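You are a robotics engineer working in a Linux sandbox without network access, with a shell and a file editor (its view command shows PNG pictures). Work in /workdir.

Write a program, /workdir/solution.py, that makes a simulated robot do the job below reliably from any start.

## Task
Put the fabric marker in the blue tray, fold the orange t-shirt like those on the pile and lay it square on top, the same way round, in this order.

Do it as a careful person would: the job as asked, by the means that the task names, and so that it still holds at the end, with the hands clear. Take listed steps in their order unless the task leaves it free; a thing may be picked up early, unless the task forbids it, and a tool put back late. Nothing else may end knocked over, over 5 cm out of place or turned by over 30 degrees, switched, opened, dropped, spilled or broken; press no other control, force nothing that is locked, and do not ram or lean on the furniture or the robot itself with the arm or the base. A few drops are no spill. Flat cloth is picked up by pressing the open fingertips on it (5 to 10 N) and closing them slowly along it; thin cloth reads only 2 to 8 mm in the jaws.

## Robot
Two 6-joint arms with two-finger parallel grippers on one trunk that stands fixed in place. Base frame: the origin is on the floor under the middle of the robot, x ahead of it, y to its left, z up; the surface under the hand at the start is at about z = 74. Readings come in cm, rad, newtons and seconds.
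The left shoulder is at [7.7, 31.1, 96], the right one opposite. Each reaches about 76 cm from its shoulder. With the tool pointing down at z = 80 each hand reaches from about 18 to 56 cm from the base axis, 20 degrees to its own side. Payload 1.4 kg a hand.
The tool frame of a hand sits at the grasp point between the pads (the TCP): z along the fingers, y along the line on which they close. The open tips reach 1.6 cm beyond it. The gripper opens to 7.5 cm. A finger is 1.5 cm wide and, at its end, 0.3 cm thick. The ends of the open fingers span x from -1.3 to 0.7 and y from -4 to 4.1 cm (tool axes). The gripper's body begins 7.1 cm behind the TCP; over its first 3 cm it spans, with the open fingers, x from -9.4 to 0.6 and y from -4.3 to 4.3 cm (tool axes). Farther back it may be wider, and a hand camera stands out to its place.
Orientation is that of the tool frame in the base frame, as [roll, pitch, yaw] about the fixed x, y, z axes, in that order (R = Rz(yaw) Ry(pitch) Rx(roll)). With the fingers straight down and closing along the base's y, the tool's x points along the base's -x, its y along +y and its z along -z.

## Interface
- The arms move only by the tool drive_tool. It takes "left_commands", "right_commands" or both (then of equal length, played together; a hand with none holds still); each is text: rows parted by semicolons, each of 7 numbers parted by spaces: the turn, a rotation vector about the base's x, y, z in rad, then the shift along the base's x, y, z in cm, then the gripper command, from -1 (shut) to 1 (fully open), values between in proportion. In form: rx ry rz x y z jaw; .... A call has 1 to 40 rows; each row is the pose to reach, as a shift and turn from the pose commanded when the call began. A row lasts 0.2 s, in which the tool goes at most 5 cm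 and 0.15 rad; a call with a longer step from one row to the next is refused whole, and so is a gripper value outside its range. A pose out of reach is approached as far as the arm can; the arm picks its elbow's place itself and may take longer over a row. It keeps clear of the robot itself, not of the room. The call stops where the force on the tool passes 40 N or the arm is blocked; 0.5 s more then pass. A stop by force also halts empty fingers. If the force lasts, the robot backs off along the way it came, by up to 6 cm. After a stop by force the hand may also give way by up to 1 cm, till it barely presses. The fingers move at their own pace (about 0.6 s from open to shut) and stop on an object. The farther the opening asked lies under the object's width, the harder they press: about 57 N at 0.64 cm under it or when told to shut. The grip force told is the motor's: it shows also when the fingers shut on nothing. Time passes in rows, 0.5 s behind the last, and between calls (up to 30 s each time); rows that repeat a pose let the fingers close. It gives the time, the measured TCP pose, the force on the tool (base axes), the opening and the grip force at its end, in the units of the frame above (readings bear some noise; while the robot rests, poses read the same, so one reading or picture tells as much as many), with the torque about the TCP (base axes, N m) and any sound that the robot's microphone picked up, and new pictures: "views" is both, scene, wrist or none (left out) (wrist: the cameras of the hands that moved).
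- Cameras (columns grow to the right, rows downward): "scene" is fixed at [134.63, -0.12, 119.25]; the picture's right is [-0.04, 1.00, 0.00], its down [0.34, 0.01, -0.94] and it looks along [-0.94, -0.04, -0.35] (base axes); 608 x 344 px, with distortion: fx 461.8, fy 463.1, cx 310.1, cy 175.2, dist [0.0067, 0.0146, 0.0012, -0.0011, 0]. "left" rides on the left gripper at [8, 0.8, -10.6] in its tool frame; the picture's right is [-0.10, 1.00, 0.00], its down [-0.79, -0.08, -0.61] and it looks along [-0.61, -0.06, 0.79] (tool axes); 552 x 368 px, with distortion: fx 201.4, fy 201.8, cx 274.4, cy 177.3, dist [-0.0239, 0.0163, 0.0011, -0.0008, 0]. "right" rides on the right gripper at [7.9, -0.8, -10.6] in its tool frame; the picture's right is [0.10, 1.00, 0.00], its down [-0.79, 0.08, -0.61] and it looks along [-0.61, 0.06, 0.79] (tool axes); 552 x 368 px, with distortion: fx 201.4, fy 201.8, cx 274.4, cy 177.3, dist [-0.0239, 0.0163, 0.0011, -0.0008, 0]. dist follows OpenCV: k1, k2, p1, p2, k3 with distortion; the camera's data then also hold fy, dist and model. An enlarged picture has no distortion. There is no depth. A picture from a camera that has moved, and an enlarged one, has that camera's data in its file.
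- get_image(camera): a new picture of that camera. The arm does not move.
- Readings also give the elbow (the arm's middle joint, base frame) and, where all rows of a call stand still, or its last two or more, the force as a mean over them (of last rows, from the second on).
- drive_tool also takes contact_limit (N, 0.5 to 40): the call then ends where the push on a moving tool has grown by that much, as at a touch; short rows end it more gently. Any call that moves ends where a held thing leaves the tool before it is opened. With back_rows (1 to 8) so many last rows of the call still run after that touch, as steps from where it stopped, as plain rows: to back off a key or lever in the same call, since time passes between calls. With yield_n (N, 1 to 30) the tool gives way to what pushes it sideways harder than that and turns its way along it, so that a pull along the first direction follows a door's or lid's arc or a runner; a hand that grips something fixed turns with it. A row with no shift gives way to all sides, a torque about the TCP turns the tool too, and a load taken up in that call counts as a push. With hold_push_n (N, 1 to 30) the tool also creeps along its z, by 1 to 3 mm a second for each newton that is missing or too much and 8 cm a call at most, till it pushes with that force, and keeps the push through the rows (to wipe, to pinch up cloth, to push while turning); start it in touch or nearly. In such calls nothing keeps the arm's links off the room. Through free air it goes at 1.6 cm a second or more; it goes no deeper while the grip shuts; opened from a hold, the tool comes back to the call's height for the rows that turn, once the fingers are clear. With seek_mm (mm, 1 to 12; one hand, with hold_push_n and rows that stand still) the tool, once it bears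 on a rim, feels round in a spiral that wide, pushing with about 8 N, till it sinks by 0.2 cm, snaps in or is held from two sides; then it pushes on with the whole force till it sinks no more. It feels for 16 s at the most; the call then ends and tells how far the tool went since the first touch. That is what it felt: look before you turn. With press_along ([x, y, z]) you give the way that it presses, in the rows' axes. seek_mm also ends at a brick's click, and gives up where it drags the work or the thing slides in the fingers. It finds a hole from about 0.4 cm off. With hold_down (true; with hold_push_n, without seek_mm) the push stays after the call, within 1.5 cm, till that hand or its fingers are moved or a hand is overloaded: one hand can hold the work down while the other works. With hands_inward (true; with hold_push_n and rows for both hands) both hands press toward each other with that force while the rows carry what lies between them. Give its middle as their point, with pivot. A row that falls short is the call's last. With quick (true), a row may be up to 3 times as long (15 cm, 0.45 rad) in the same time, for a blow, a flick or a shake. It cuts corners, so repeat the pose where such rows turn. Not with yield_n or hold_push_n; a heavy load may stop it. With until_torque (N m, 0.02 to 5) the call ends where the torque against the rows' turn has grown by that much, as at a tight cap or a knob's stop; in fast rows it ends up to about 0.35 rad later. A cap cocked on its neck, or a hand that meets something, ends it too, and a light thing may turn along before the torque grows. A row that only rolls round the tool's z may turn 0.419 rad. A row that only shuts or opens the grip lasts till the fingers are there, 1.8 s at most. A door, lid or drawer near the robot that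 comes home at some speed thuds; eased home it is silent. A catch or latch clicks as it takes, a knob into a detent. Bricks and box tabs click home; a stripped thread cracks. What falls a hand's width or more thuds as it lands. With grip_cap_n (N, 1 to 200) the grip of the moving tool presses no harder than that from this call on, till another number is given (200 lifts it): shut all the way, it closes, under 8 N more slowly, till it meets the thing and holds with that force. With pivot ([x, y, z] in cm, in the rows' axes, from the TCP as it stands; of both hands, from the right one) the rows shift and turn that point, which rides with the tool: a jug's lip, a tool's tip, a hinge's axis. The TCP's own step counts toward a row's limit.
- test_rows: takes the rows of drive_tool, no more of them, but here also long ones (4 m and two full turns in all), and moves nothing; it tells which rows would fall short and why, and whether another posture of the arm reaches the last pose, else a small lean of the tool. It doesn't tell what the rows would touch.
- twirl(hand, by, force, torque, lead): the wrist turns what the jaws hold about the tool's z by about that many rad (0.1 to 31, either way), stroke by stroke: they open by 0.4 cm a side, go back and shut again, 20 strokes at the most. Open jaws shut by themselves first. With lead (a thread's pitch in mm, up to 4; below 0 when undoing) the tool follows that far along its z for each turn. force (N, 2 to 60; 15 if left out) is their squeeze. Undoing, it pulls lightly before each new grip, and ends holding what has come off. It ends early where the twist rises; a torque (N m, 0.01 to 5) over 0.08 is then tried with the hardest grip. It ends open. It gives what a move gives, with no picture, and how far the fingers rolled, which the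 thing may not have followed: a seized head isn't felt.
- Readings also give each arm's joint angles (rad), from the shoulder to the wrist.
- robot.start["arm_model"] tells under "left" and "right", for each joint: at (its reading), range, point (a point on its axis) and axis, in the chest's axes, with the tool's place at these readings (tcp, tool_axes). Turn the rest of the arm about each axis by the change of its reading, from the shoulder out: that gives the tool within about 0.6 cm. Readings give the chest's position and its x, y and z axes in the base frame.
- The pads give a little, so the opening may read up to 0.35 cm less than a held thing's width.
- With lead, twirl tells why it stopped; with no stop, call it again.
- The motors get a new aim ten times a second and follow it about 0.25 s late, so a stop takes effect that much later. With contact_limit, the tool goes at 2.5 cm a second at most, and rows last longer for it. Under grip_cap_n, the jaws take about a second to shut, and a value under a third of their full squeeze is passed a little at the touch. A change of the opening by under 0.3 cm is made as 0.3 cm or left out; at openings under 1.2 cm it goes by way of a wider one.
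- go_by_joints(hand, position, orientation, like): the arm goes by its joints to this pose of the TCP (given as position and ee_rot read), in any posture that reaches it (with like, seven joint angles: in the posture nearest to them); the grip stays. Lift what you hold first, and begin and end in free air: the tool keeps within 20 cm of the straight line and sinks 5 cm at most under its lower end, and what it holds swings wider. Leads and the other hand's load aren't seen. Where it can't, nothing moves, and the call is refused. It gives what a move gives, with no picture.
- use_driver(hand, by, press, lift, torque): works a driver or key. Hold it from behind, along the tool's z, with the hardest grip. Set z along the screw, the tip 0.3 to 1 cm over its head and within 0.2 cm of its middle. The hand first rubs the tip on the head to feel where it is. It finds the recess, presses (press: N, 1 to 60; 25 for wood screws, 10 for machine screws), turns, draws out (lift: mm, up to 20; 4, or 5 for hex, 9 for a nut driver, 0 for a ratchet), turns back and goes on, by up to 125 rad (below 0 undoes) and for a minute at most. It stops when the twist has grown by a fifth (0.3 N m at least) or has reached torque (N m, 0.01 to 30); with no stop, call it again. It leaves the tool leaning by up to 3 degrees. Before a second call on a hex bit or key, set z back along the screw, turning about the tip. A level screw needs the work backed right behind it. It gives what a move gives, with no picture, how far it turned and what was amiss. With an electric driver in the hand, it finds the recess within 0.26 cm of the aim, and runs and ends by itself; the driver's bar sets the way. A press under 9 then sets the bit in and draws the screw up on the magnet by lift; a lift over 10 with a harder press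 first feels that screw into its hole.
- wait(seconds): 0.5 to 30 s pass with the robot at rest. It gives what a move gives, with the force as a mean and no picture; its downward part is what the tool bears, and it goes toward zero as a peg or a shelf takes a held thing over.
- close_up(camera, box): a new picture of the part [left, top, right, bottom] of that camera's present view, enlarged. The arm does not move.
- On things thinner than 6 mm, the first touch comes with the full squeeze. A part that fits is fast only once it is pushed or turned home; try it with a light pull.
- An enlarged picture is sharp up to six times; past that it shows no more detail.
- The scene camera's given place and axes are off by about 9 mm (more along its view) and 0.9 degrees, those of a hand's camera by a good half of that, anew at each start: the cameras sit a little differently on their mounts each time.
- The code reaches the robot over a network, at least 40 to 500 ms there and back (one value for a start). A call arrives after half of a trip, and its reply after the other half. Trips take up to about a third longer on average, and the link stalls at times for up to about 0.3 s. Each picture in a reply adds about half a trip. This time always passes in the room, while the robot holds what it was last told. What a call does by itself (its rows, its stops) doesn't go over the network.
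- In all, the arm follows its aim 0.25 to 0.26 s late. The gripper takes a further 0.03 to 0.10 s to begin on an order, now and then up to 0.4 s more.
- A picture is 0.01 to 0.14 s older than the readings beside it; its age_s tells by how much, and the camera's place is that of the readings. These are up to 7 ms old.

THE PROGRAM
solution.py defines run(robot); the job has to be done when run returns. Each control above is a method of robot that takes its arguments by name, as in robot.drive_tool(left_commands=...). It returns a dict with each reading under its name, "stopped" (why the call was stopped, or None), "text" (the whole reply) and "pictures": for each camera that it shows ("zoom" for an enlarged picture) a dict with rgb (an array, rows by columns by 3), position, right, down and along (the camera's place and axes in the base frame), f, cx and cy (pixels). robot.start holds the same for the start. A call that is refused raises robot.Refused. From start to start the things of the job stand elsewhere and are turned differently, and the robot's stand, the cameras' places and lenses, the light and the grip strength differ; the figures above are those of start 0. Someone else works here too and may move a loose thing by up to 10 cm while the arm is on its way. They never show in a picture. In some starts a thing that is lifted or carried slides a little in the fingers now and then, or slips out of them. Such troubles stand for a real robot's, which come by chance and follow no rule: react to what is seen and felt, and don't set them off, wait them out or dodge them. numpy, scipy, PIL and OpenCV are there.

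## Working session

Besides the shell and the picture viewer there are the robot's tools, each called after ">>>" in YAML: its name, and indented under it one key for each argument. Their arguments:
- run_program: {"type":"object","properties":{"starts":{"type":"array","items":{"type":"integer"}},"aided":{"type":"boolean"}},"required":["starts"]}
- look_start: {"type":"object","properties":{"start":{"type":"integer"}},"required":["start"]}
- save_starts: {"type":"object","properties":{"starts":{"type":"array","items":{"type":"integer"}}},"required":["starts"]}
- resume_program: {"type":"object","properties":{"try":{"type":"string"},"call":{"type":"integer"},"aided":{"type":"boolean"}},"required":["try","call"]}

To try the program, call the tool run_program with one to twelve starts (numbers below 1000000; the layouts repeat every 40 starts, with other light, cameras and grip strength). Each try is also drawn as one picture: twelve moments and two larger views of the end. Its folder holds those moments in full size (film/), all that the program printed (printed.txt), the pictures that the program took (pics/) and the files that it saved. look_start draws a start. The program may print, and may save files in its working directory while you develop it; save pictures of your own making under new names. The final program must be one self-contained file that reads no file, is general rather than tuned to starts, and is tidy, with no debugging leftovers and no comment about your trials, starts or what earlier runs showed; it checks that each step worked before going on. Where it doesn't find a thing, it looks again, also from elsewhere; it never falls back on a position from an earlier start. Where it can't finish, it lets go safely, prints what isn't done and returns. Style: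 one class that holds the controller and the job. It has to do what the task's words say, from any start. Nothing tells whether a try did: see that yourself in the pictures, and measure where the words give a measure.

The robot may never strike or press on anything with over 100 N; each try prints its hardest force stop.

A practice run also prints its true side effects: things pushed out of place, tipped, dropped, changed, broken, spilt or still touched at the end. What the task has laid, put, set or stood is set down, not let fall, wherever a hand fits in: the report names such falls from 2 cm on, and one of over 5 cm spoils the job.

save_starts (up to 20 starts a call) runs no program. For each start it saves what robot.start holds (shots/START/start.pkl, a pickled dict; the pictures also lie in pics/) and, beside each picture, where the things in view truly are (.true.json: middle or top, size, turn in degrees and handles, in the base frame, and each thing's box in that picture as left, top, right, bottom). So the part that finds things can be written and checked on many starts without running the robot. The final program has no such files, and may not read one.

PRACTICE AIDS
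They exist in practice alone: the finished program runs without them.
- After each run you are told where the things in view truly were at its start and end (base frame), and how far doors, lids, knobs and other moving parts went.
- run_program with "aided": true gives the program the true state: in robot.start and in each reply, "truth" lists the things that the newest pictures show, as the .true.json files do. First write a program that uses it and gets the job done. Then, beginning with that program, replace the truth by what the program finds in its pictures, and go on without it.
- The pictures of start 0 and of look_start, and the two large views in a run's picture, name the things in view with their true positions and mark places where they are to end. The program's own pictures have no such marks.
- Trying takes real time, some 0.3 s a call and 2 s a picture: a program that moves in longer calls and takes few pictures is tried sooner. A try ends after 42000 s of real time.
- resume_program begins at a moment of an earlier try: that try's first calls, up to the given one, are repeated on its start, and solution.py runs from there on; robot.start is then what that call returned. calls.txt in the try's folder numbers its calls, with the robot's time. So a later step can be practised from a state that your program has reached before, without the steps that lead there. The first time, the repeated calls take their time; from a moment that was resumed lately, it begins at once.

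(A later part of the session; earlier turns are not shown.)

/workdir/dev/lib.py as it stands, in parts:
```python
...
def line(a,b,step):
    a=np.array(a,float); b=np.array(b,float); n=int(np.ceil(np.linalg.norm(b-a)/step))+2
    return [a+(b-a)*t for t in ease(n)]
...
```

```bash
cd /workdir && ls runs && cat dev/lib.py && cat dev/e5.py && cat dev/keys.py | head -30 && cat dev/sheet.py
```

```text
002_start1
004_start0
005_start0
006_start0
006_start1
007_start0
007_start18
007_start4
007_start7
008_start11
009_start0
009_start18
009_start4
009_start7
import numpy as np, time, json
from scipy.spatial.transform import Rotation as Rot
np.set_printoptions(precision=2,suppress=True,linewidth=200)
HANDS=('left','right')
DOWN=np.diag([-1.,1,-1])
AXIS={'left':np.array([6.,30]),'right':np.array([6.,-30])}
def rz(a): return Rot.from_rotvec([0,0,a]).as_matrix()
def ori(yaw,pitch=0.,roll=0.):
    """yaw: heading of the hand's back; pitch: fingers forward; roll about heading"""
    return rz(yaw)@Rot.from_rotvec([roll,0,0]).as_matrix()@Rot.from_rotvec([0,-pitch,0]).as_matrix()@DOWN
def ik(h,p,R):
    W=np.asarray(p,float)-R@np.array([4.4,0,16.63])
    d=W[:2]-AXIS[h]; q1=np.arctan2(d[1],d[0]); Rl=rz(-q1)@R
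    z=Rl[:,2]; n=np.hypot(z[0],z[2])
    dn=np.array([z[0],z[2]])/n
    j4=np.array([np.hypot(*d)-2,W[2]-96])-7.4*dn
    L=np.hypot(*j4); a,b=26.4,25.224
    if L>a+b-1e-6: return None
    al=np.arctan2(j4[1],j4[0]); up=al+np.arccos(np.clip((a*a+L*L-b*b)/(2*a*L),-1,1))
    e=j4-a*np.array([np.cos(up),np.sin(up)]); fo=np.arctan2(e[1],e[0])-np.arctan2(6,24.5)
    q2=np.pi/2-up; q3=up-fo; pitch=np.arctan2(dn[0],-dn[1]); q4=np.pi/2+fo-pitch
    q5=np.arcsin(z[1])
    B=Rot.from_rotvec([0,-pitch,0]).as_matrix()@Rot.from_rotvec([q5,0,0]).as_matrix()@DOWN
    M=B.T@Rl; q6=np.arctan2(M[1,0],M[0,0])
    return np.array([q1,q2,q3,q4,q5,q6])
def margin(h,p,R,six=True):
    q=ik(h,p,R)
    if q is None: return -1
    return min(q[1]+1.536,2.059-q[1],q[2]-0.4,3.054-q[2],1.536-abs(q[3]),1.536-abs(q[4]),2.059-abs(q[5]) if six else 9)
def txt(R): return "; ".join(" ".join("%.4f"%v for v in r) for r in R)
def jaw(w): return float(np.clip(w/3.75-1,-1,1))
class Bot:
    def __init__(s,robot):
        s.r=robot; s.last=robot.start; s.cmd={}; s.w={}; s.t0=time.time(); s.out=open('out.txt','w',buffering=1)
        for h in HANDS: s.sync(h); s.w[h]=s.last[h+'_grip_width'] if s.last[h+'_grasp_force']<10 else 0.
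    def pose(s,h): return np.array(s.last[h+'_position']),Rot.from_euler('xyz',s.last[h+'_ee_rot']).as_matrix()
    def sync(s,h): s.cmd[h]=s.pose(h)
    def log(s,tag,hs=HANDS):
        r=s.last; o='%s t=%.1f real=%.0f'%(tag,r['t'],time.time()-s.t0)
        for h in hs:
            o+=' | %s p=%s dp=%s F=%s w=%.2f g=%.0f'%(h[0],np.array(r[h+'_position']),np.array(r[h+'_position'])-s.cmd[h][0],np.array(r[h+'_force']),r[h+'_grip_width'],r[h+'_grasp_force'])
        if r['stopped']: o+=' STOP '+str(r['stopped'])
        for k in r:
            if 'reach' in k or 'sound' in k or 'push' in k or 'press' in k: o+=' [%s: %s]'%(k,r[k])
        print(o,file=s.out)
        for t in r.get('truth',[]):
            if t['name']=='orange t-shirt': print('     shirt',str([t['own_corners'],t['neck'],t['top_z'],t['lies_open']]).replace(' ',''),file=s.out)
    def play(s,paths,tag='',**kw):
        """paths: hand -> list of (p,R,width)"""
        n=max(len(v) for v in paths.values())
        paths={h:reachable(h,list(v)+[v[-1]]*(n-len(v))) for h,v in paths.items()}
        cur={h:(*s.cmd[h],s.w[h]) for h in paths}; fine={h:[] for h in paths}
        for i in range(n):
            m=max(max(np.linalg.norm(v[i][0]-cur[h][0])/4.9,Rot.from_matrix(v[i][1]@cur[h][1].T).magnitude()/.148,1) for h,v in paths.items())
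            for h,v in paths.items(): fine[h]+=s.seg(cur[h],v[i],int(np.ceil(m-1e-9))); cur[h]=v[i]
        if len(fine)==2:
            c=min(clearance(l,r) for l,r in zip(fine['left'],fine['right']))
            tag+=' c=%.1f'%c
        paths=fine; n=len(next(iter(fine.values())))
        for i in range(0,n,40):
            a={}
            for h,v in paths.items():
                p0,R0=s.cmd[h]
                a[h+'_commands']=txt([[*Rot.from_matrix(R@R0.T).as_rotvec(),*(p-p0),jaw(w)] for p,R,w in v[i:i+40]])
            k=dict(kw)
            if i+40<n: k.pop('views',None)
            s.last=s.r.drive_tool(**a,**k)
            short=s.last['stopped'] or any('reach' in x for x in s.last)
            for h,v in paths.items():
                p,R,w=v[i:i+40][-1]; s.cmd[h]=(np.array(p),R); s.w[h]=w
            s.log(tag,list(paths))
            if short or 'hold_push_n' in kw:
                for h in paths: s.sync(h)
            if short: raise RuntimeError('short '+tag)
        return s.last
    def seg(s,a,b,n):
        rv=Rot.from_matrix(b[1]@a[1].T).as_rotvec()
        return [(a[0]+(b[0]-a[0])*t,Rot.from_rotvec(rv*t).as_matrix()@a[1],a[2]+(b[2]-a[2])*t) for t in np.arange(1,n+1)/n]
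    def way(s,pts,step=3.,turn=.12):
        """pts: hand -> list of (p,R,w), any of them None to keep"""
        cur={h:(*s.cmd[h],s.w[h]) for h in pts}; out={h:[] for h in pts}
        for i in range(len(next(iter(pts.values())))):
            nx={h:tuple(c if v is None else (np.array(v,float) if j<2 else v) for j,(c,v) in enumerate(zip(cur[h],pts[h][i]))) for h in pts}
            st=step[i] if np.ndim(step) else step
            n=max(max(np.linalg.norm(nx[h][0]-cur[h][0])/st,Rot.from_matrix(nx[h][1]@cur[h][1].T).magnitude()/turn,1) for h in pts)
            for h in pts: out[h]+=s.seg(cur[h],nx[h],int(np.ceil(n-1e-6)))
            cur=nx
        return out
    def go(s,pts,tag='',step=3.,turn=.12,**kw): return s.play(s.way(pts,step,turn),tag,**kw)
    def test(s,h,p,R):
        p0,R0=s.cmd[h]
        return s.r.test_rows(**{h+'_commands':txt([[*Rot.from_matrix(R@R0.T).as_rotvec(),*(np.array(p)-p0),1]])})
def project(pic,P):
    d=np.atleast_2d(P)-pic['position']; z=d@pic['along']
    return np.stack([pic['cx']+pic['f']*(d@pic['right'])/z,pic['cy']+pic.get('fy',pic['f'])*(d@pic['down'])/z],1)
def zoom(b,lo,hi):
    pic=b.r.start['pictures'].get('scene') or b.r.get_image(camera='scene')['pictures']['scene']
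    uv=project(pic,np.array([[x,y,z] for x in (lo[0],hi[0]) for y in (lo[1],hi[1]) for z in (lo[2],hi[2])],float))
    a=np.clip(uv.min(0),0,[600,340]); c=np.clip(uv.max(0),8,[608,344])
    return b.r.close_up(camera='scene',box=[int(a[0]),int(a[1]),int(c[0]),int(c[1])])
def pinch(b,hs,push=7,n=6,views='wrist'):
    b.play({h:[(*b.cmd[h],b.w[h])]*3+[(*b.cmd[h],b.w[h]*(1-(i+1)/n)) for i in range(n)]+[(*b.cmd[h],0)] for h in hs},'pinch',hold_push_n=push,views=views)
def leaned(h,p,R,a):
    d=np.asarray(p[:2],float)-AXIS[h]; d/=np.linalg.norm(d)
    return Rot.from_rotvec(np.array([d[1],-d[0],0])*a).as_matrix()@R
def need(h,p,R,m=.07):
    for a in np.arange(0,1.5,.02):
        if margin(h,p,leaned(h,p,R,a),False)>m: return a
    raise ValueError(('unreachable',h,p))
def pitched(h,p,yaw,m=.12,p0=0.):
    for a in np.arange(p0,1.,.02):
        if margin(h,p,ori(yaw,a))>m: return ori(yaw,a)
    raise ValueError(('unreachable',h,p))
def reachable(h,path,rate=.07):
    a=np.array([need(h,p,R) for p,R,w in path]); i=np.arange(len(a))
    a=(a[None]-rate*np.abs(i[:,None]-i[None])).max(1)
    out=[]
    for (p,R,w),x in zip(path,a):
        R=leaned(h,p,R,x)
        for _ in range(3):
            q=ik(h,p,R)
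            if q is not None and abs(q[5])>1.96: R=R@rz(np.sign(q[5])*1.95-q[5])
        out.append((p,R,w))
    return out
def ease(n):
    t=np.arange(1,n+1)/n; k=min(.5,2.5/n)
    v=np.minimum(1,np.minimum(t-.5/n,1-t+.5/n)/k); return np.cumsum(v)/v.sum()
def line(a,b,step):
    a=np.array(a,float); b=np.array(b,float); n=int(np.ceil(np.linalg.norm(b-a)/step))+2
    return [a+(b-a)*t for t in ease(n)]
def blend(b,h,path,n=4):
    """ease the first rows' orientation in from the commanded one"""
    out=[]; R0=b.cmd[h][1]
    for p,R,w in path:
        rv=Rot.from_matrix(R@R0.T).as_rotvec(); m=np.linalg.norm(rv)
        if m>.14: R=Rot.from_rotvec(rv*.14/m).as_matrix()@R0
        out.append((p,R,w)); R0=R
    return out
def pinch(b,hs,push=7,n=5,views='wrist'):
    e=np.array([0,0,-.01])
    b.play({h:[(*b.cmd[h],b.w[h])]*3+[(b.cmd[h][0]+e*(i+1),b.cmd[h][1],b.w[h]*(1-(i+1)/n)) for i in range(n)]+[(*b.cmd[h],0)] for h in hs},'pinch',hold_push_n=push,views=views)
def unpress(b,hs,dz=7):
    Rs={h:b.cmd[h][1] for h in hs}
    b.go({h:[(b.cmd[h][0]+[0,0,dz],None,0)] for h in hs},'up',step=2.4)
    for h in hs: b.sync(h); b.cmd[h][0][2]+=.4
def settle(b,tg):
    """shift the command so that the measured place meets tg"""
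    b.go({h:[(b.cmd[h][0]+(tg[h]-b.pose(h)[0]),None,None)] for h in tg},'fix')
import re
def probe(b,pts):
    a={}
    for h,v in pts.items():
        p0,R0=b.cmd[h]
        a[h+'_commands']=txt([[*Rot.from_matrix(R@R0.T).as_rotvec(),*(np.array(p)-p0),-1] for p,R in v])
    t=b.r.test_rows(**a)['text']
    m=re.findall(r'(\w+) hand would fall short.*?\(row (\d+): ([^;]*); short by ([\d.]+) cm',t)
    return [(h[0],int(r),w.replace('the arm would meet ',''),float(d)) for h,r,w,d in m] or t[:40]
def spheres(h,p,R):
    q=ik(h,p,R); p=np.asarray(p,float); u=np.array([np.cos(q[0]),np.sin(q[0]),0]); Z=np.array([0,0,1.])
    B=np.array([*AXIS[h],96.]); S=B+2*u; up=np.pi/2-q[1]; E=S+26.4*(np.cos(up)*u+np.sin(up)*Z)
    fo=up-q[2]; f=np.cos(fo)*u+np.sin(fo)*Z; g=-np.sin(fo)*u+np.cos(fo)*Z; J=E+24.5*f+6*g
    W=p-R@np.array([4.4,0,16.63]); dn=(W-J)/7.4; ax=np.cross(dn,np.cross(Z,u)); ax=ax*np.sign(ax@(u*(-dn[2])+Z*(dn@u)))
    out=[]
    def cap(a,b,r,n): out.extend([*(a+(b-a)*t),r] for t in np.linspace(0,1,n))
    cap(B-Z*9,B,4.5,3); cap(S,E,4,10); cap(E,E+6*g+4*f,4,3); cap(E+6*g+4*f,J,3.3,8); cap(J,W+ax*6,3.3,4); cap(W,W+ax*7,3.2,3)
    T=lambda x,y,z:p+R@np.array([x,y,z])
    cap(W,T(-4.4,0,-9),3.3,4)
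    for x in (-.9,-4.4,-7.9): cap(T(x,-3.6,-8.3),T(x,3.6,-8.3),1.7,4)
    cap(T(0,0,1),T(-2,0,-6),1.5,3); cap(T(0,0,-11),T(8.5,0,-11),.8,5); cap(T(8.5,0,-11),T(9,0,-11.5),1.8,2)
    return np.array(out)
def clearance(L,R):
    a=spheres('left',*L[:2]); b=spheres('right',*R[:2])
    return (np.linalg.norm(a[:,None,:3]-b[None,:,:3],axis=2)-a[:,None,3]-b[None,:,3]).min()

def pressed(h,p,R,F):
    """the command under which the soft arm at (p,R) pushes down with F newtons"""
    q=ik(h,p,R); Ji=np.zeros((6,6))
    for i in range(3):
        e=np.eye(3)[i]; Ji[:,i]=(ik(h,p+e*.01,R)-q)/1e-4; Ji[:,3+i]=(ik(h,p,Rot.from_rotvec(e*1e-3).as_matrix()@R)-q)/1e-3
    J=np.linalg.inv(Ji); tau=J.T@np.array([0,0,-F,0,0,0]); qc=q+tau/np.array([80,80,80,10,10,10.])
    return fk(h,qc)
def fk(h,q):
    up=np.pi/2-q[1]; fo=up-q[2]; pitch=np.pi/2+fo-q[3]
    r=2+26.4*np.cos(up)+24.5*np.cos(fo)-6*np.sin(fo)+7.4*np.sin(pitch)
    z=96+26.4*np.sin(up)+24.5*np.sin(fo)+6*np.cos(fo)-7.4*np.cos(pitch)
    R=rz(q[0])@Rot.from_rotvec([0,-pitch,0]).as_matrix()@Rot.from_rotvec([q[4],0,0]).as_matrix()@DOWN@rz(q[5])
    return np.array([*(AXIS[h]+r*np.array([np.cos(q[0]),np.sin(q[0])])),z])+R@np.array([4.4,0,16.63]),R
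def unit(a): return np.array([np.cos(a),np.sin(a),0])
Z=np.array([0,0,1.])
def run(robot):
    b=Bot(robot); k=which(robot)
    V={0:dict(hold=1),4:dict(roll=.4),7:dict(ratio=1.5,roll=.3,F=9),18:dict(hold=1,ratio=1.3,roll=.3,w=4)}[k]; print(k,V,file=b.out)
    ratio=V.get('ratio',1.15); roll=V.get('roll',0); w=V.get('w',3.2)
    th=.0713; eu=unit(th); ev=unit(th+np.pi/2); O=np.array([19.7,-.6,0])
    vc=9.7; U={'left':40.,'right':2.2}; L=U['left']-U['right']
    P={h:O+eu*U[h]+ev*vc for h in HANDS}; pit={'left':.42,'right':-.15}
    if 'Fake' not in str(type(robot)):
      for pt in (-.15,-.22,-.29,-.36,-.43):
        pr,Rr=pressed('right',P['right']+Z*75.4,ori(th,pt),V.get('F',7.))
        r=probe(b,{'right':[([25,-2,90],ori(th,pt)),(P['right']+Z*80,ori(th,pt)),(pr,Rr)],'left':[([40,35,98],ori(0))]*3}); print(pt,r,file=b.out); pit['right']=pt
        if isinstance(r,str): break
    R={h:ori(th,pit[h]) for h in HANDS}
    b.go({'left':[([32,25,95],ori(0),w),(P['left']+Z*86,R['left'],w),(P['left']+Z*77,R['left'],w)],'right':[([30,-15,95],ori(0),w),([25,-2,86],R['right'],w),(P['right']+Z*77,R['right'],w)]},'above',step=[4,4,2.5],views='wrist')
    if V.get('hold'):
        b.play({h:[(*b.cmd[h],w)]*2+[(*b.cmd[h],w*x) for x in (.6,.25,0)] for h in HANDS},'pinch',hold_push_n=7,press_along=[0,0,-1],views='wrist')
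        b.go({'left':[(b.cmd['left'][0]+Z*7.5,None,0)],'right':[(b.cmd['right'][0]+Z*7-ev*2.5,None,0)]},'up',step=2.4)
        for h in HANDS: b.sync(h); b.cmd[h][0][2]+=.4
    else:
        F=V.get('F',7.)
        b.go({h:[(*pressed(h,P[h]+Z*75.9,R[h],F),w)] for h in HANDS},'press',step=1.2)
        b.play({h:[(b.cmd[h][0]-Z*.06*(i+1),b.cmd[h][1],w*max(0,1-(i+1)/5)) for i in range(6)] for h in HANDS},'pinch',views='wrist')
        b.go({'left':[(P['left']+Z*80.5,R['left'],0)],'right':[(P['right']+Z*80-ev*2.5,R['right'],0)]},'up',step=2.4)
    zoom(b,[20,-25,74],[65,25,85])
    if min(b.last[h+'_grip_width'] for h in HANDS)<.05 and 'Fake' not in str(type(robot)): return
    phi=np.radians(60); C=np.array([41.,6,0])
    def poses(c,a,H,t=1,rl=0):
        return {h:(c+unit(a)*sg*(L+.6)/2+Z*(74+H),Rot.from_rotvec(-unit(a)*rl).as_matrix()@ori(a,pit[h]*(1-t)+(.15*t if h=='left' else 0)),0) for h,sg in (('left',1),('right',-1))}
    def play(ps,tag,**kw): b.play({h:[p[h] for p in ps] for h in HANDS},tag,**kw)
    e2=unit(phi+np.pi/2)
    s_end=9.5; f=16.6-vc; e=s_end-(vc+16.6-2*f)
    H0=38.; Hb=vc+16.6; Hr=2*vc-.5
    s0=e+(H0-2-Hb)*ratio; sr=e-(Hb-Hr)*ratio
    c0=(b.cmd['left'][0]+b.cmd['right'][0])/2; H=c0[2]-74; c0[2]=0; d=b.cmd['left'][0]-b.cmd['right'][0]; a0=np.arctan2(d[1],d[0]); c1=C+e2*s0
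    play([poses(c0+(c1-c0)*t,a0+(phi-a0)*(1-(1-t)**1.6),H+(H0-H)*t,t) for t in ease(15)]+[poses(c1,phi,H0)],'lift',views='wrist')
    zoom(b,[20,-25,74],[65,30,112])
    play([poses(C+e2*s,phi,H) for s,H in line([s0,H0],[sr,Hr],2.5)],'stage1',views='wrist')
    zoom(b,[20,-25,74],[65,30,100])
    pts=line([sr,Hr],[s_end,2.8],2.5)
    play([poses(C+e2*s,phi,H,1,r) for (s,H),r in zip(pts,np.linspace(0,roll,len(pts)))],'stage2',views='wrist')
    zoom(b,[20,-25,74],[65,30,85])
    b.go({h:[(b.cmd[h][0]+Z*.2,None,2.5),(b.cmd[h][0]+Z*.5,None,2.5),(b.cmd[h][0]+e2*1.+Z*3,None,2.5),(b.cmd[h][0]+e2*1.5+Z*9,None,2.5)] for h in HANDS},'release',step=3)
    b.go({'left':[([36,24,98],ori(-.6,.2),7.5)],'right':[([36,-16,98],ori(.6,.2),7.5)]},'away',step=4.5,turn=.14,views='wrist')
    zoom(b,[22,-15,74],[60,30,78])
KEYS={0: [26.71, 46.07, 99.91, 30.11, -14.37, 98.37], 1: [30.73, 13.57, 95.27, 30.76, -13.13, 95.26], 2: [26.26, 46.04, 98.1, 31.0, -12.28, 95.31], 3: [24.79, 10.73, 101.15, 37.66, -18.99, 95.29], 4: [31.05, 11.98, 95.33, 31.24, -11.69, 95.3], 5: [32.97, 52.34, 95.39, 24.96, -10.01, 100.83], 6: [35.06, 18.36, 95.32, 31.46, -10.87, 95.37], 7: [26.8, 45.99, 101.14, 30.94, -13.0, 95.37], 8: [25.95, 46.29, 101.71, 30.98, -12.26, 98.98], 9: [31.64, 10.55, 98.91, 30.77, -11.75, 95.41], 10: [32.24, 52.96, 95.38, 30.14, -14.37, 101.52], 11: [35.21, 18.36, 95.32, 35.46, -17.33, 95.3], 12: [31.78, 11.28, 97.95, 30.79, -12.86, 95.34], 13: [36.04, 16.17, 95.35, 25.24, -10.39, 102.04], 14: [29.99, 14.69, 100.07, 30.81, -12.69, 95.3], 15: [31.4, 13.02, 98.4, 29.7, -15.24, 97.5], 16: [35.57, 17.05, 95.31, 30.81, -12.04, 97.66], 17: [33.6, 51.32, 95.13, 31.26, -11.72, 99.21], 18: [30.69, 13.08, 95.25, 28.86, -16.76, 101.26], 19: [25.92, 46.95, 95.19, 37.92, -18.93, 95.27], 20: [26.51, 45.73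, 101.55, 31.26, -11.68, 95.36], 21: [32.36, 7.82, 95.4, 28.38, -17.36, 101.6], 22: [32.77, 52.34, 95.34, 29.79, -15.03, 100.75], 23: [26.22, 46.29, 95.16, 30.9, -12.44, 95.33], 24: [35.39, 18.29, 95.32, 30.45, -13.64, 98.88], 25: [31.66, 10.2, 95.3, 30.85, -13.3, 101.51], 26: [30.92, 13.11, 95.34, 30.97, -12.61, 99.06], 27: [26.14, 7.54, 99.22, 30.71, -13.22, 98.93], 28: [26.16, 46.65, 95.16, 31.15, -12.02, 95.33], 29: [35.79, 17.34, 95.36, 30.3, -14.1, 97.74], 30: [25.25, 9.97, 101.25, 30.02, -14.48, 97.58], 31: [35.81, 17.28, 95.35, 34.52, -18.2, 95.32], 32: [36.1, 15.88, 95.31, 25.44, -9.52, 101.99], 33: [32.32, 53.45, 95.4, 25.2, -9.98, 101.77], 34: [31.35, 12.19, 99.92, 36.47, -15.66, 95.29], 35: [31.27, 11.64, 95.31, 25.7, -9.07, 100.12], 36: [30.49, 13.53, 98.7, 31.23, -11.6, 97.72], 37: [35.96, 16.68, 95.3, 26.16, -8.57, 99.21], 38: [31.15, 11.98, 99.77, 35.93, -16.48, 95.3], 39: [35.76, 17.17, 95.29, 30.84, -13.19, 100.89]}
def which(robot):
    v=np.array([*robot.start["left_position"],*robot.start["right_position"]])
    return min(KEYS,key=lambda k:np.abs(v-KEYS[k]).sum())
import sys,glob,cv2,numpy as np,os
def sheet(files,out,cols=3,w=600):
    ims=[]
    for f in files:
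        i=cv2.imread(f); i=cv2.resize(i,(w,int(round(w*i.shape[0]/i.shape[1]))),interpolation=cv2.INTER_AREA)
        cv2.putText(i,os.path.basename(f)[:-4],(4,16),0,.5,(0,255,255),1); ims.append(i)
    rows=[]
    for k in range(0,len(ims),cols):
        r=ims[k:k+cols]; h=max(i.shape[0] for i in r)
        r=[np.vstack([i,np.zeros((h-i.shape[0],w,3),np.uint8)]) for i in r]
        while len(r)<cols: r.append(np.zeros((h,w,3),np.uint8))
        rows.append(np.hstack(r))
    cv2.imwrite(out,np.vstack(rows))
if __name__=='__main__':
    run=glob.glob('/workdir/runs/%s*'%sys.argv[1])[0]
    pat=sys.argv[2] if len(sys.argv)>2 else '*'
    fs=sorted(set(sum([glob.glob(f'{run}/pics/{p}.png') for p in pat.split(',')],[])))
    fs=[f for f in fs if '/000_' not in f]
    sheet(fs,'/workdir/pics/'+(sys.argv[3] if len(sys.argv)>3 else 'a')+'.png',int(sys.argv[4]) if len(sys.argv)>4 else 3,int(sys.argv[5]) if len(sys.argv)>5 else 500)
```

```bash
cd /workdir && ls runs/009_start4 runs/009_start4/pics && python3 dev/sheet.py 009_start4 '*zoom' a 3 600
```

```text
runs/009_start4:
calls.txt
film
film.png
out.txt
pics
printed.txt
solution.py

runs/009_start4/pics:
000_left.json
000_left.png
000_right.json
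000_right.png
000_scene.json
000_scene.png
005_left.json
005_left.png
005_right.json
005_right.png
008_left.json
008_left.png
008_right.json
008_right.png
010_zoom.json
010_zoom.png
011_left.json
011_left.png
011_right.json
011_right.png
013_zoom.json
013_zoom.png
014_left.json
014_left.png
014_right.json
014_right.png
015_zoom.json
015_zoom.png
016_left.json
016_left.png
016_right.json
016_right.png
018_zoom.json
018_zoom.png
020_left.json
020_left.png
020_right.json
020_right.png
022_zoom.json
022_zoom.png
```

View /workdir/pics/a.png

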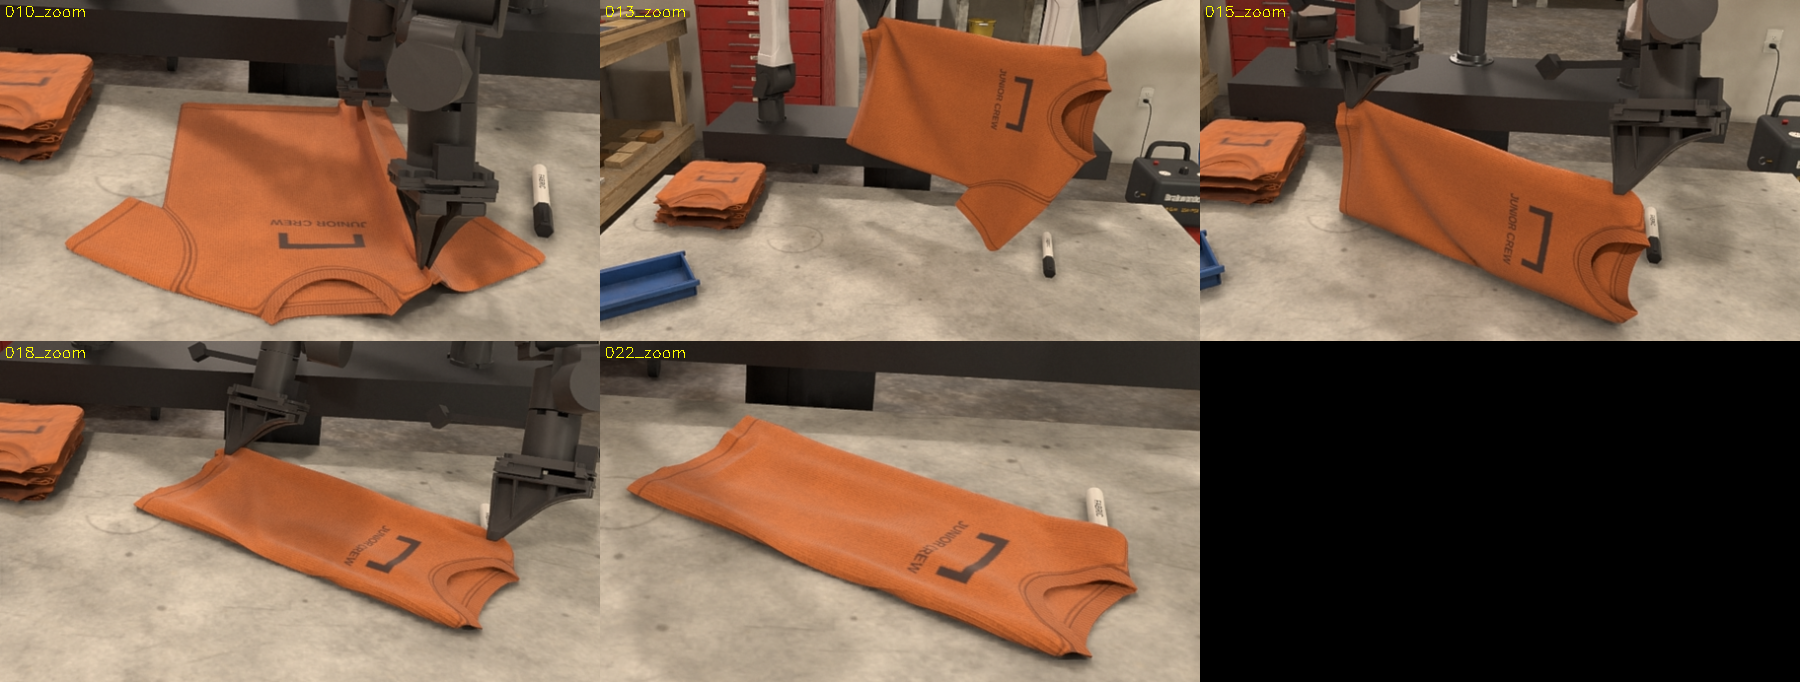

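View /workdir/runs/009_start4/film.png

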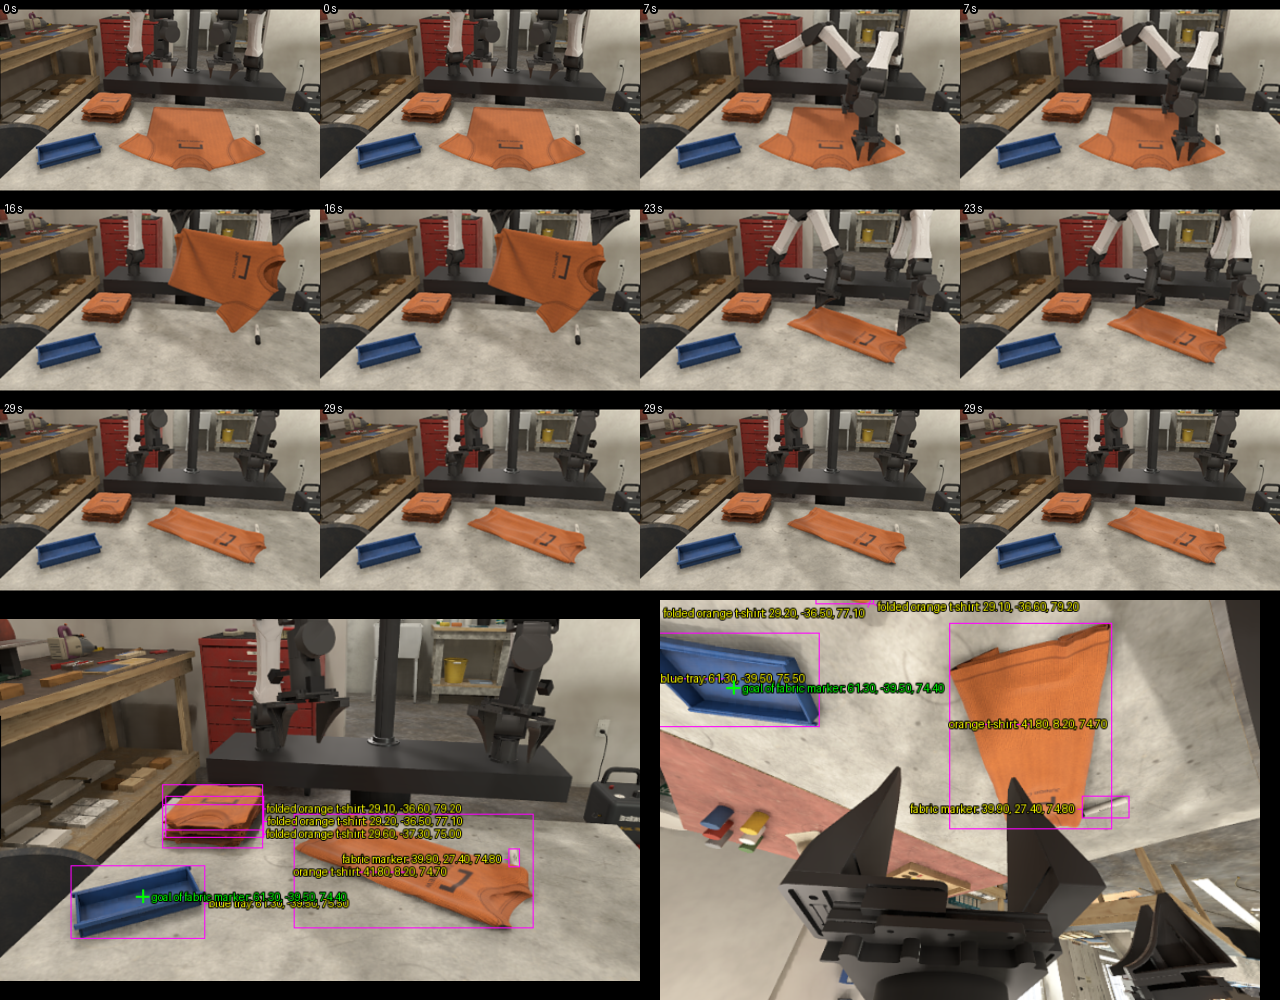

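```bash
cd /workdir && cat runs/009_start4/pics/022_zoom.json; cat runs/009_start4/pics/020_left.json; cat runs/009_start4/out.txt | cut -c1-260; cat > dev/top.py <<'E'
import sys,glob,json,cv2,numpy as np,os
def load(f):
    d=json.load(open(f[:-4]+'.json')); d['rgb']=cv2.imread(f)[:,:,::-1]; return d
def proj(pic,P):
    d=P-np.array(pic['position']); z=d@np.array(pic['along']); x=d@np.array(pic['right'])/z; y=d@np.array(pic['down'])/z
    k=pic.get('dist')
    if k is not None:
        r=x*x+y*y; s=1+k[0]*r+k[1]*r*r+k[4]*r**3
        x,y=x*s+2*k[2]*x*y+k[3]*(r+2*x*x),y*s+k[2]*(r+2*y*y)+2*k[3]*x*y
    u=pic['cx']+pic['f']*x; v=pic['cy']+pic.get('fy',pic['f'])*y
    return np.where(z>0,u,-1),np.where(z>0,v,-1)
def top(pic,box,z,s=10):
    x0,x1,y0,y1=box
    X,Y=np.meshgrid(np.arange(x1,x0,-1/s),np.arange(y1,y0,-1/s),indexing='ij')
    u,v=proj(pic,np.stack([X,Y,np.full_like(X,z)],-1))
    im=cv2.remap(np.ascontiguousarray(pic['rgb'][:,:,::-1]),u.astype('f4'),v.astype('f4'),cv2.INTER_LINEAR)
    g=im.copy()
    for x in range(int(np.ceil(x0/5))*5,int(x1)+1,5): cv2.line(g,(0,int((x1-x)*s)),(9999,int((x1-x)*s)),(255,255,255),1); cv2.putText(im,str(x),(0,int((x1-x)*s)),0,.35,(0,255,255),1); cv2.putText(g,str(x),(0,int((x1-x)*s)),0,.35,(0,255,255),1)
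    for y in range(int(np.ceil(y0/5))*5,int(y1)+1,5): cv2.line(g,(int((y1-y)*s),0),(int((y1-y)*s),9999),(255,255,255),1); cv2.putText(im,str(y),(int((y1-y)*s),10),0,.35,(0,255,255),1); cv2.putText(g,str(y),(int((y1-y)*s),10),0,.35,(0,255,255),1)
    return cv2.addWeighted(im,.75,g,.25,0)
if __name__=='__main__':
    box=[float(v) for v in sys.argv[1].split(',')]; z=box.pop(); fs=[]
    for a in sys.argv[2:]:
        r,p=a.split(':'); fs+=sorted(glob.glob('/workdir/runs/%s/pics/%s.png'%(r,p)))
    s=min(14,1800/min(len(fs),4)/(box[3]-box[2])); ims=[top(load(f),box,z,s) for f in fs]
    for i,f in zip(ims,fs): cv2.putText(i,f.split('/')[-3]+' '+os.path.basename(f)[:-4],(20,30),0,.5,(255,255,0),1)
    c=min(4,len(ims))
    while len(ims)%c: ims.append(ims[0]*0)
    cv2.imwrite('/workdir/pics/t.png',np.vstack([np.hstack(ims[i:i+c]) for i in range(0,len(ims),c)]))
E
python3 dev/top.py 15,68,-22,36,74.8 009_start4:022_zoom 009_start4:020_left 009_start7:022_zoom 009_start7:020_left
```

```text
{"position": [126.69, 0.9, 124.94], "right": [-0.1257, 0.9921, 0.0], "down": [0.4206, 0.0533, -0.9057], "along": [-0.8985, -0.1139, -0.424], "f": 1056.5, "cx": 96.1, "cy": 52.5, "age_s": 0.036}{"position": [28.39, 30.13, 106.31], "right": [0.633, 0.7741, 0.0051], "down": [0.5109, -0.4227, 0.7486], "along": [0.5817, -0.4713, -0.663], "f": 201.4, "cx": 274.4, "cy": 177.3, "fy": 201.8, "dist": [-0.0239, 0.0163, 0.0011, -0.0008, 0], "model": "radial", "age_s": 0.039}4 {'roll': 0.4}
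-0.15 [('r', 3, "the robot's body", 1.1)]
-0.22 [('r', 3, "the robot's body", 0.7)]
-0.29 [('r', 3, "the robot's body", 0.4)]
-0.36 every row is in reach
above c=5.2 t=4.9 real=27 | l p=[59.15 11.73 78.07] dp=[ 0.24 -0.19  1.07] F=[-0.3 -0.4  0.6] w=3.19 g=0 | r p=[21.53  8.85 77.43] dp=[ 0.33 -0.38  0.43] F=[-1.2 -5.   0.9] w=3.19 g=0
     shirt [[[18.5,16.0,74.2],[20.9,-17.2,74.2],[56.0,-23.3,74.3],[52.5,27.0,74.3]],[63.1,2.5,74.2],74.8,1.0]
press c=6.0 t=6.8 real=77 | l p=[58.17 12.09 75.92] dp=[ 1.88 -0.66  3.38] F=[-0.7 -0.1  9.2] w=3.19 g=0 | r p=[21.65  8.94 76.49] dp=[-0.19  0.26  2.95] F=[-1.3 -3.1  8.5] w=3.19 g=0
     shirt [[[18.5,16.0,74.2],[20.9,-17.2,74.2],[56.0,-23.3,74.3],[52.5,27.0,74.3]],[63.0,2.5,74.2],74.7,1.0]
pinch c=6.7 t=9.7 real=151 | l p=[58.29 12.18 75.88] dp=[ 2.   -0.57  3.7 ] F=[-3.   1.2  8.4] w=0.29 g=55 | r p=[21.59  9.25 76.45] dp=[-0.25  0.57  3.27] F=[ 1.1 -0.2 10.3] w=0.29 g=55
     shirt [[[18.7,14.6,74.2],[20.6,-15.4,74.2],[55.7,-21.9,74.2],[53.4,25.7,74.3]],[62.9,3.9,74.2],75.9,0.99]
up c=6.8 t=11.5 real=195 | l p=[58.07 12.38 78.79] dp=[-0.84  0.46 -1.71] F=[ 1.4 -0.2 -1.1] w=0.29 g=55 | r p=[21.39  7.15 79.45] dp=[ 0.01  0.41 -0.55] F=[ 2.   2.3 -0.8] w=0.29 g=55
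     shirt [[[18.3,11.6,74.2],[20.8,-15.9,74.2],[56.1,-21.5,74.2],[51.8,24.9,74.2]],[62.6,4.4,74.2],78.2,0.94]
lift c=6.0 t=15.7 real=272 | l p=[ 43.6   26.38 111.02] dp=[ 0.06 -0.33 -0.98] F=[-0.5 -0.4 -1.5] w=0.26 g=55 | r p=[ 24.48  -6.32 111.22] dp=[ 0.14  0.23 -0.78] F=[-0.3  0.3 -0.4] w=0.29 g=55
     shirt [[[21.0,-4.6,105.6],[24.2,-9.8,87.3],[42.7,18.2,76.2],[39.3,22.8,96.4]],[45.0,28.9,100.3],112.1,0.14]
stage1 c=14.0 t=19.4 real=332 | l p=[60.02 16.88 92.47] dp=[-0.55  0.01 -0.43] F=[ 2.3 -0.6  0.5] w=0.26 g=55 | r p=[ 41.41 -15.9   93.44] dp=[0.04 0.48 0.54] F=[-2.5 -0.2 -1. ] w=0.29 g=55
     shirt [[[38.7,-15.3,86.5],[34.5,-15.0,74.2],[42.9,17.5,74.1],[55.4,13.6,77.9]],[62.6,19.0,81.5],93.5,0.33]
stage2 c=12.7 t=23.2 real=417 | l p=[43.34 26.86 77.39] dp=[ 0.97 -0.52  0.59] F=[ 1.5 -0.8  1.8] w=0.26 g=55 | r p=[23.38 -5.74 77.3 ] dp=[0.21 0.14 0.5 ] F=[ 0.5 -0.7  0.7] w=0.29 g=55
     shirt [[[26.6,-9.4,74.4],[33.6,-14.6,74.2],[41.5,18.2,74.1],[51.8,16.0,75.1]],[53.3,24.4,74.3],77.5,0.53]
release c=12.7 t=25.5 real=462 | l p=[40.89 27.75 85.33] dp=[-0.18 -0.38 -0.47] F=[ 0.3 -0.3  0.1] w=2.46 g=0 | r p=[21.87 -5.51 85.13] dp=[-0.   -0.38 -0.67] F=[ 0.4  0.5 -0.2] w=2.49 g=0
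     shirt [[[26.9,-9.1,74.2],[33.6,-14.4,74.2],[41.5,18.3,74.1],[51.9,16.1,75.1]],[53.5,24.4,74.2],77.5,0.55]
away c=12.8 t=28.6 real=470 | l p=[36.01 23.91 97.29] dp=[ 0.01 -0.09 -0.71] F=[ 0.  -0.2 -0.6] w=7.48 g=0 | r p=[ 35.85 -16.03  97.89] dp=[-0.15 -0.03 -0.11] F=[-1.4  0.  -0.4] w=7.46 g=0
     shirt [[[26.9,-9.1,74.2],[33.6,-14.4,74.2],[41.5,18.3,74.1],[51.9,16.1,75.1]],[53.5,24.4,74.2],77.5,0.55]
```

View /workdir/pics/t.png

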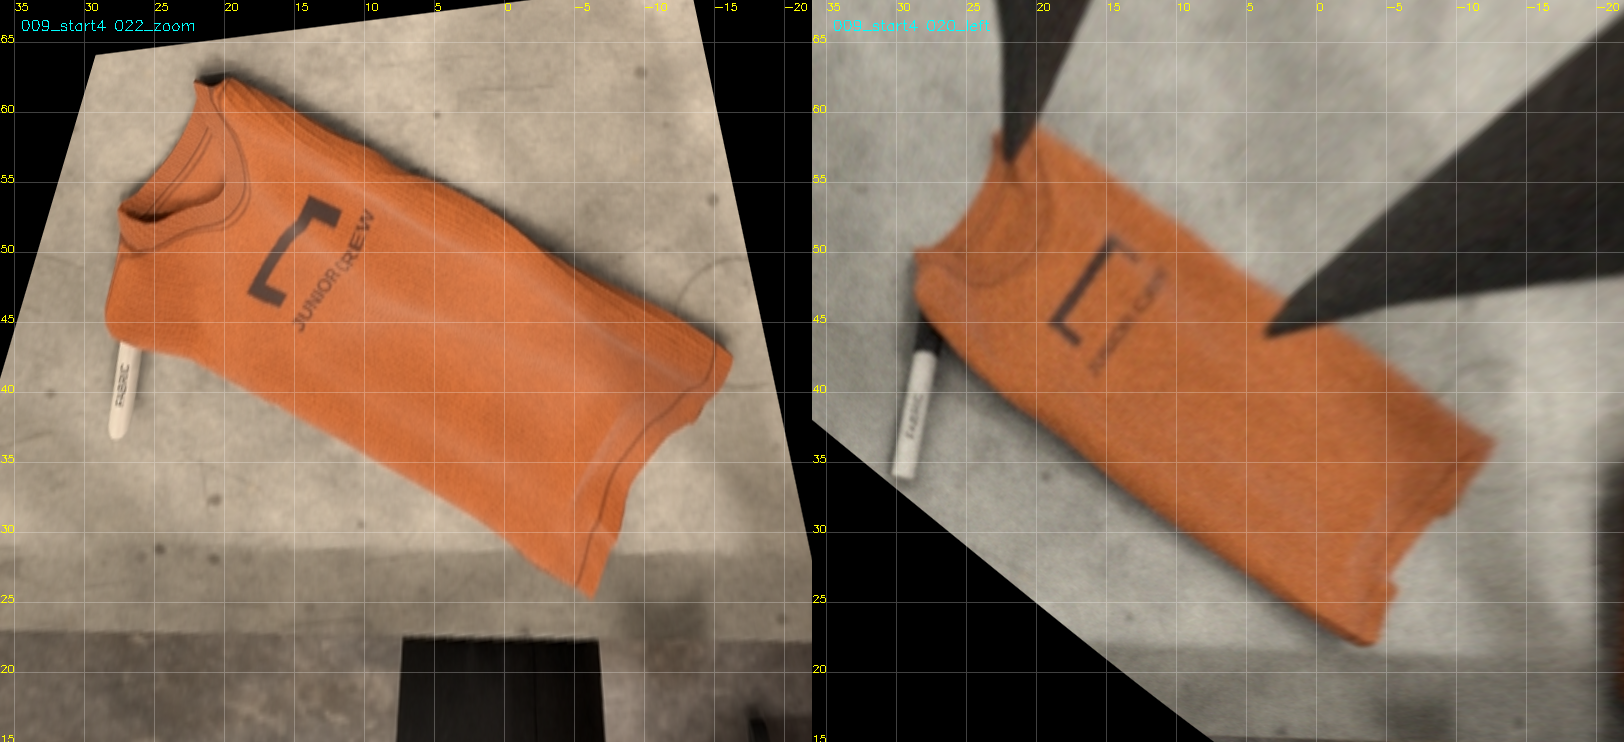

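```bash
cd /workdir && ls runs/009_start7/pics/*.png | xargs -n1 basename | tr '\n' ' '; python3 dev/sheet.py 009_start7 '*zoom' a 3 600; f=$(ls runs/009_start7/pics/*zoom.png | tail -1 | xargs basename | cut -c1-8); g=$(ls runs/009_start7/pics/*left.png | tail -1 | xargs basename | cut -c1-8); python3 dev/top.py 15,68,-22,36,74.8 009_start7:$f 009_start7:$g; python3 -c "
import cv2,numpy as np
a=cv2.imread('pics/a.png');t=cv2.imread('pics/t.png');t=cv2.resize(t,(a.shape[1],t.shape[0]*a.shape[1]//t.shape[1]));cv2.imwrite('pics/a.png',cv2.resize(np.vstack([a,t]),None,fx=.8,fy=.8,interpolation=cv2.INTER_AREA))"
```

```text
000_left.png 000_right.png 000_scene.png 005_left.png 005_right.png 008_left.png 008_right.png 011_zoom.png 012_left.png 012_right.png 014_zoom.png 015_left.png 015_right.png 016_zoom.png 018_left.png 018_right.png 019_zoom.png 022_left.png 022_right.png 023_zoom.png 
```

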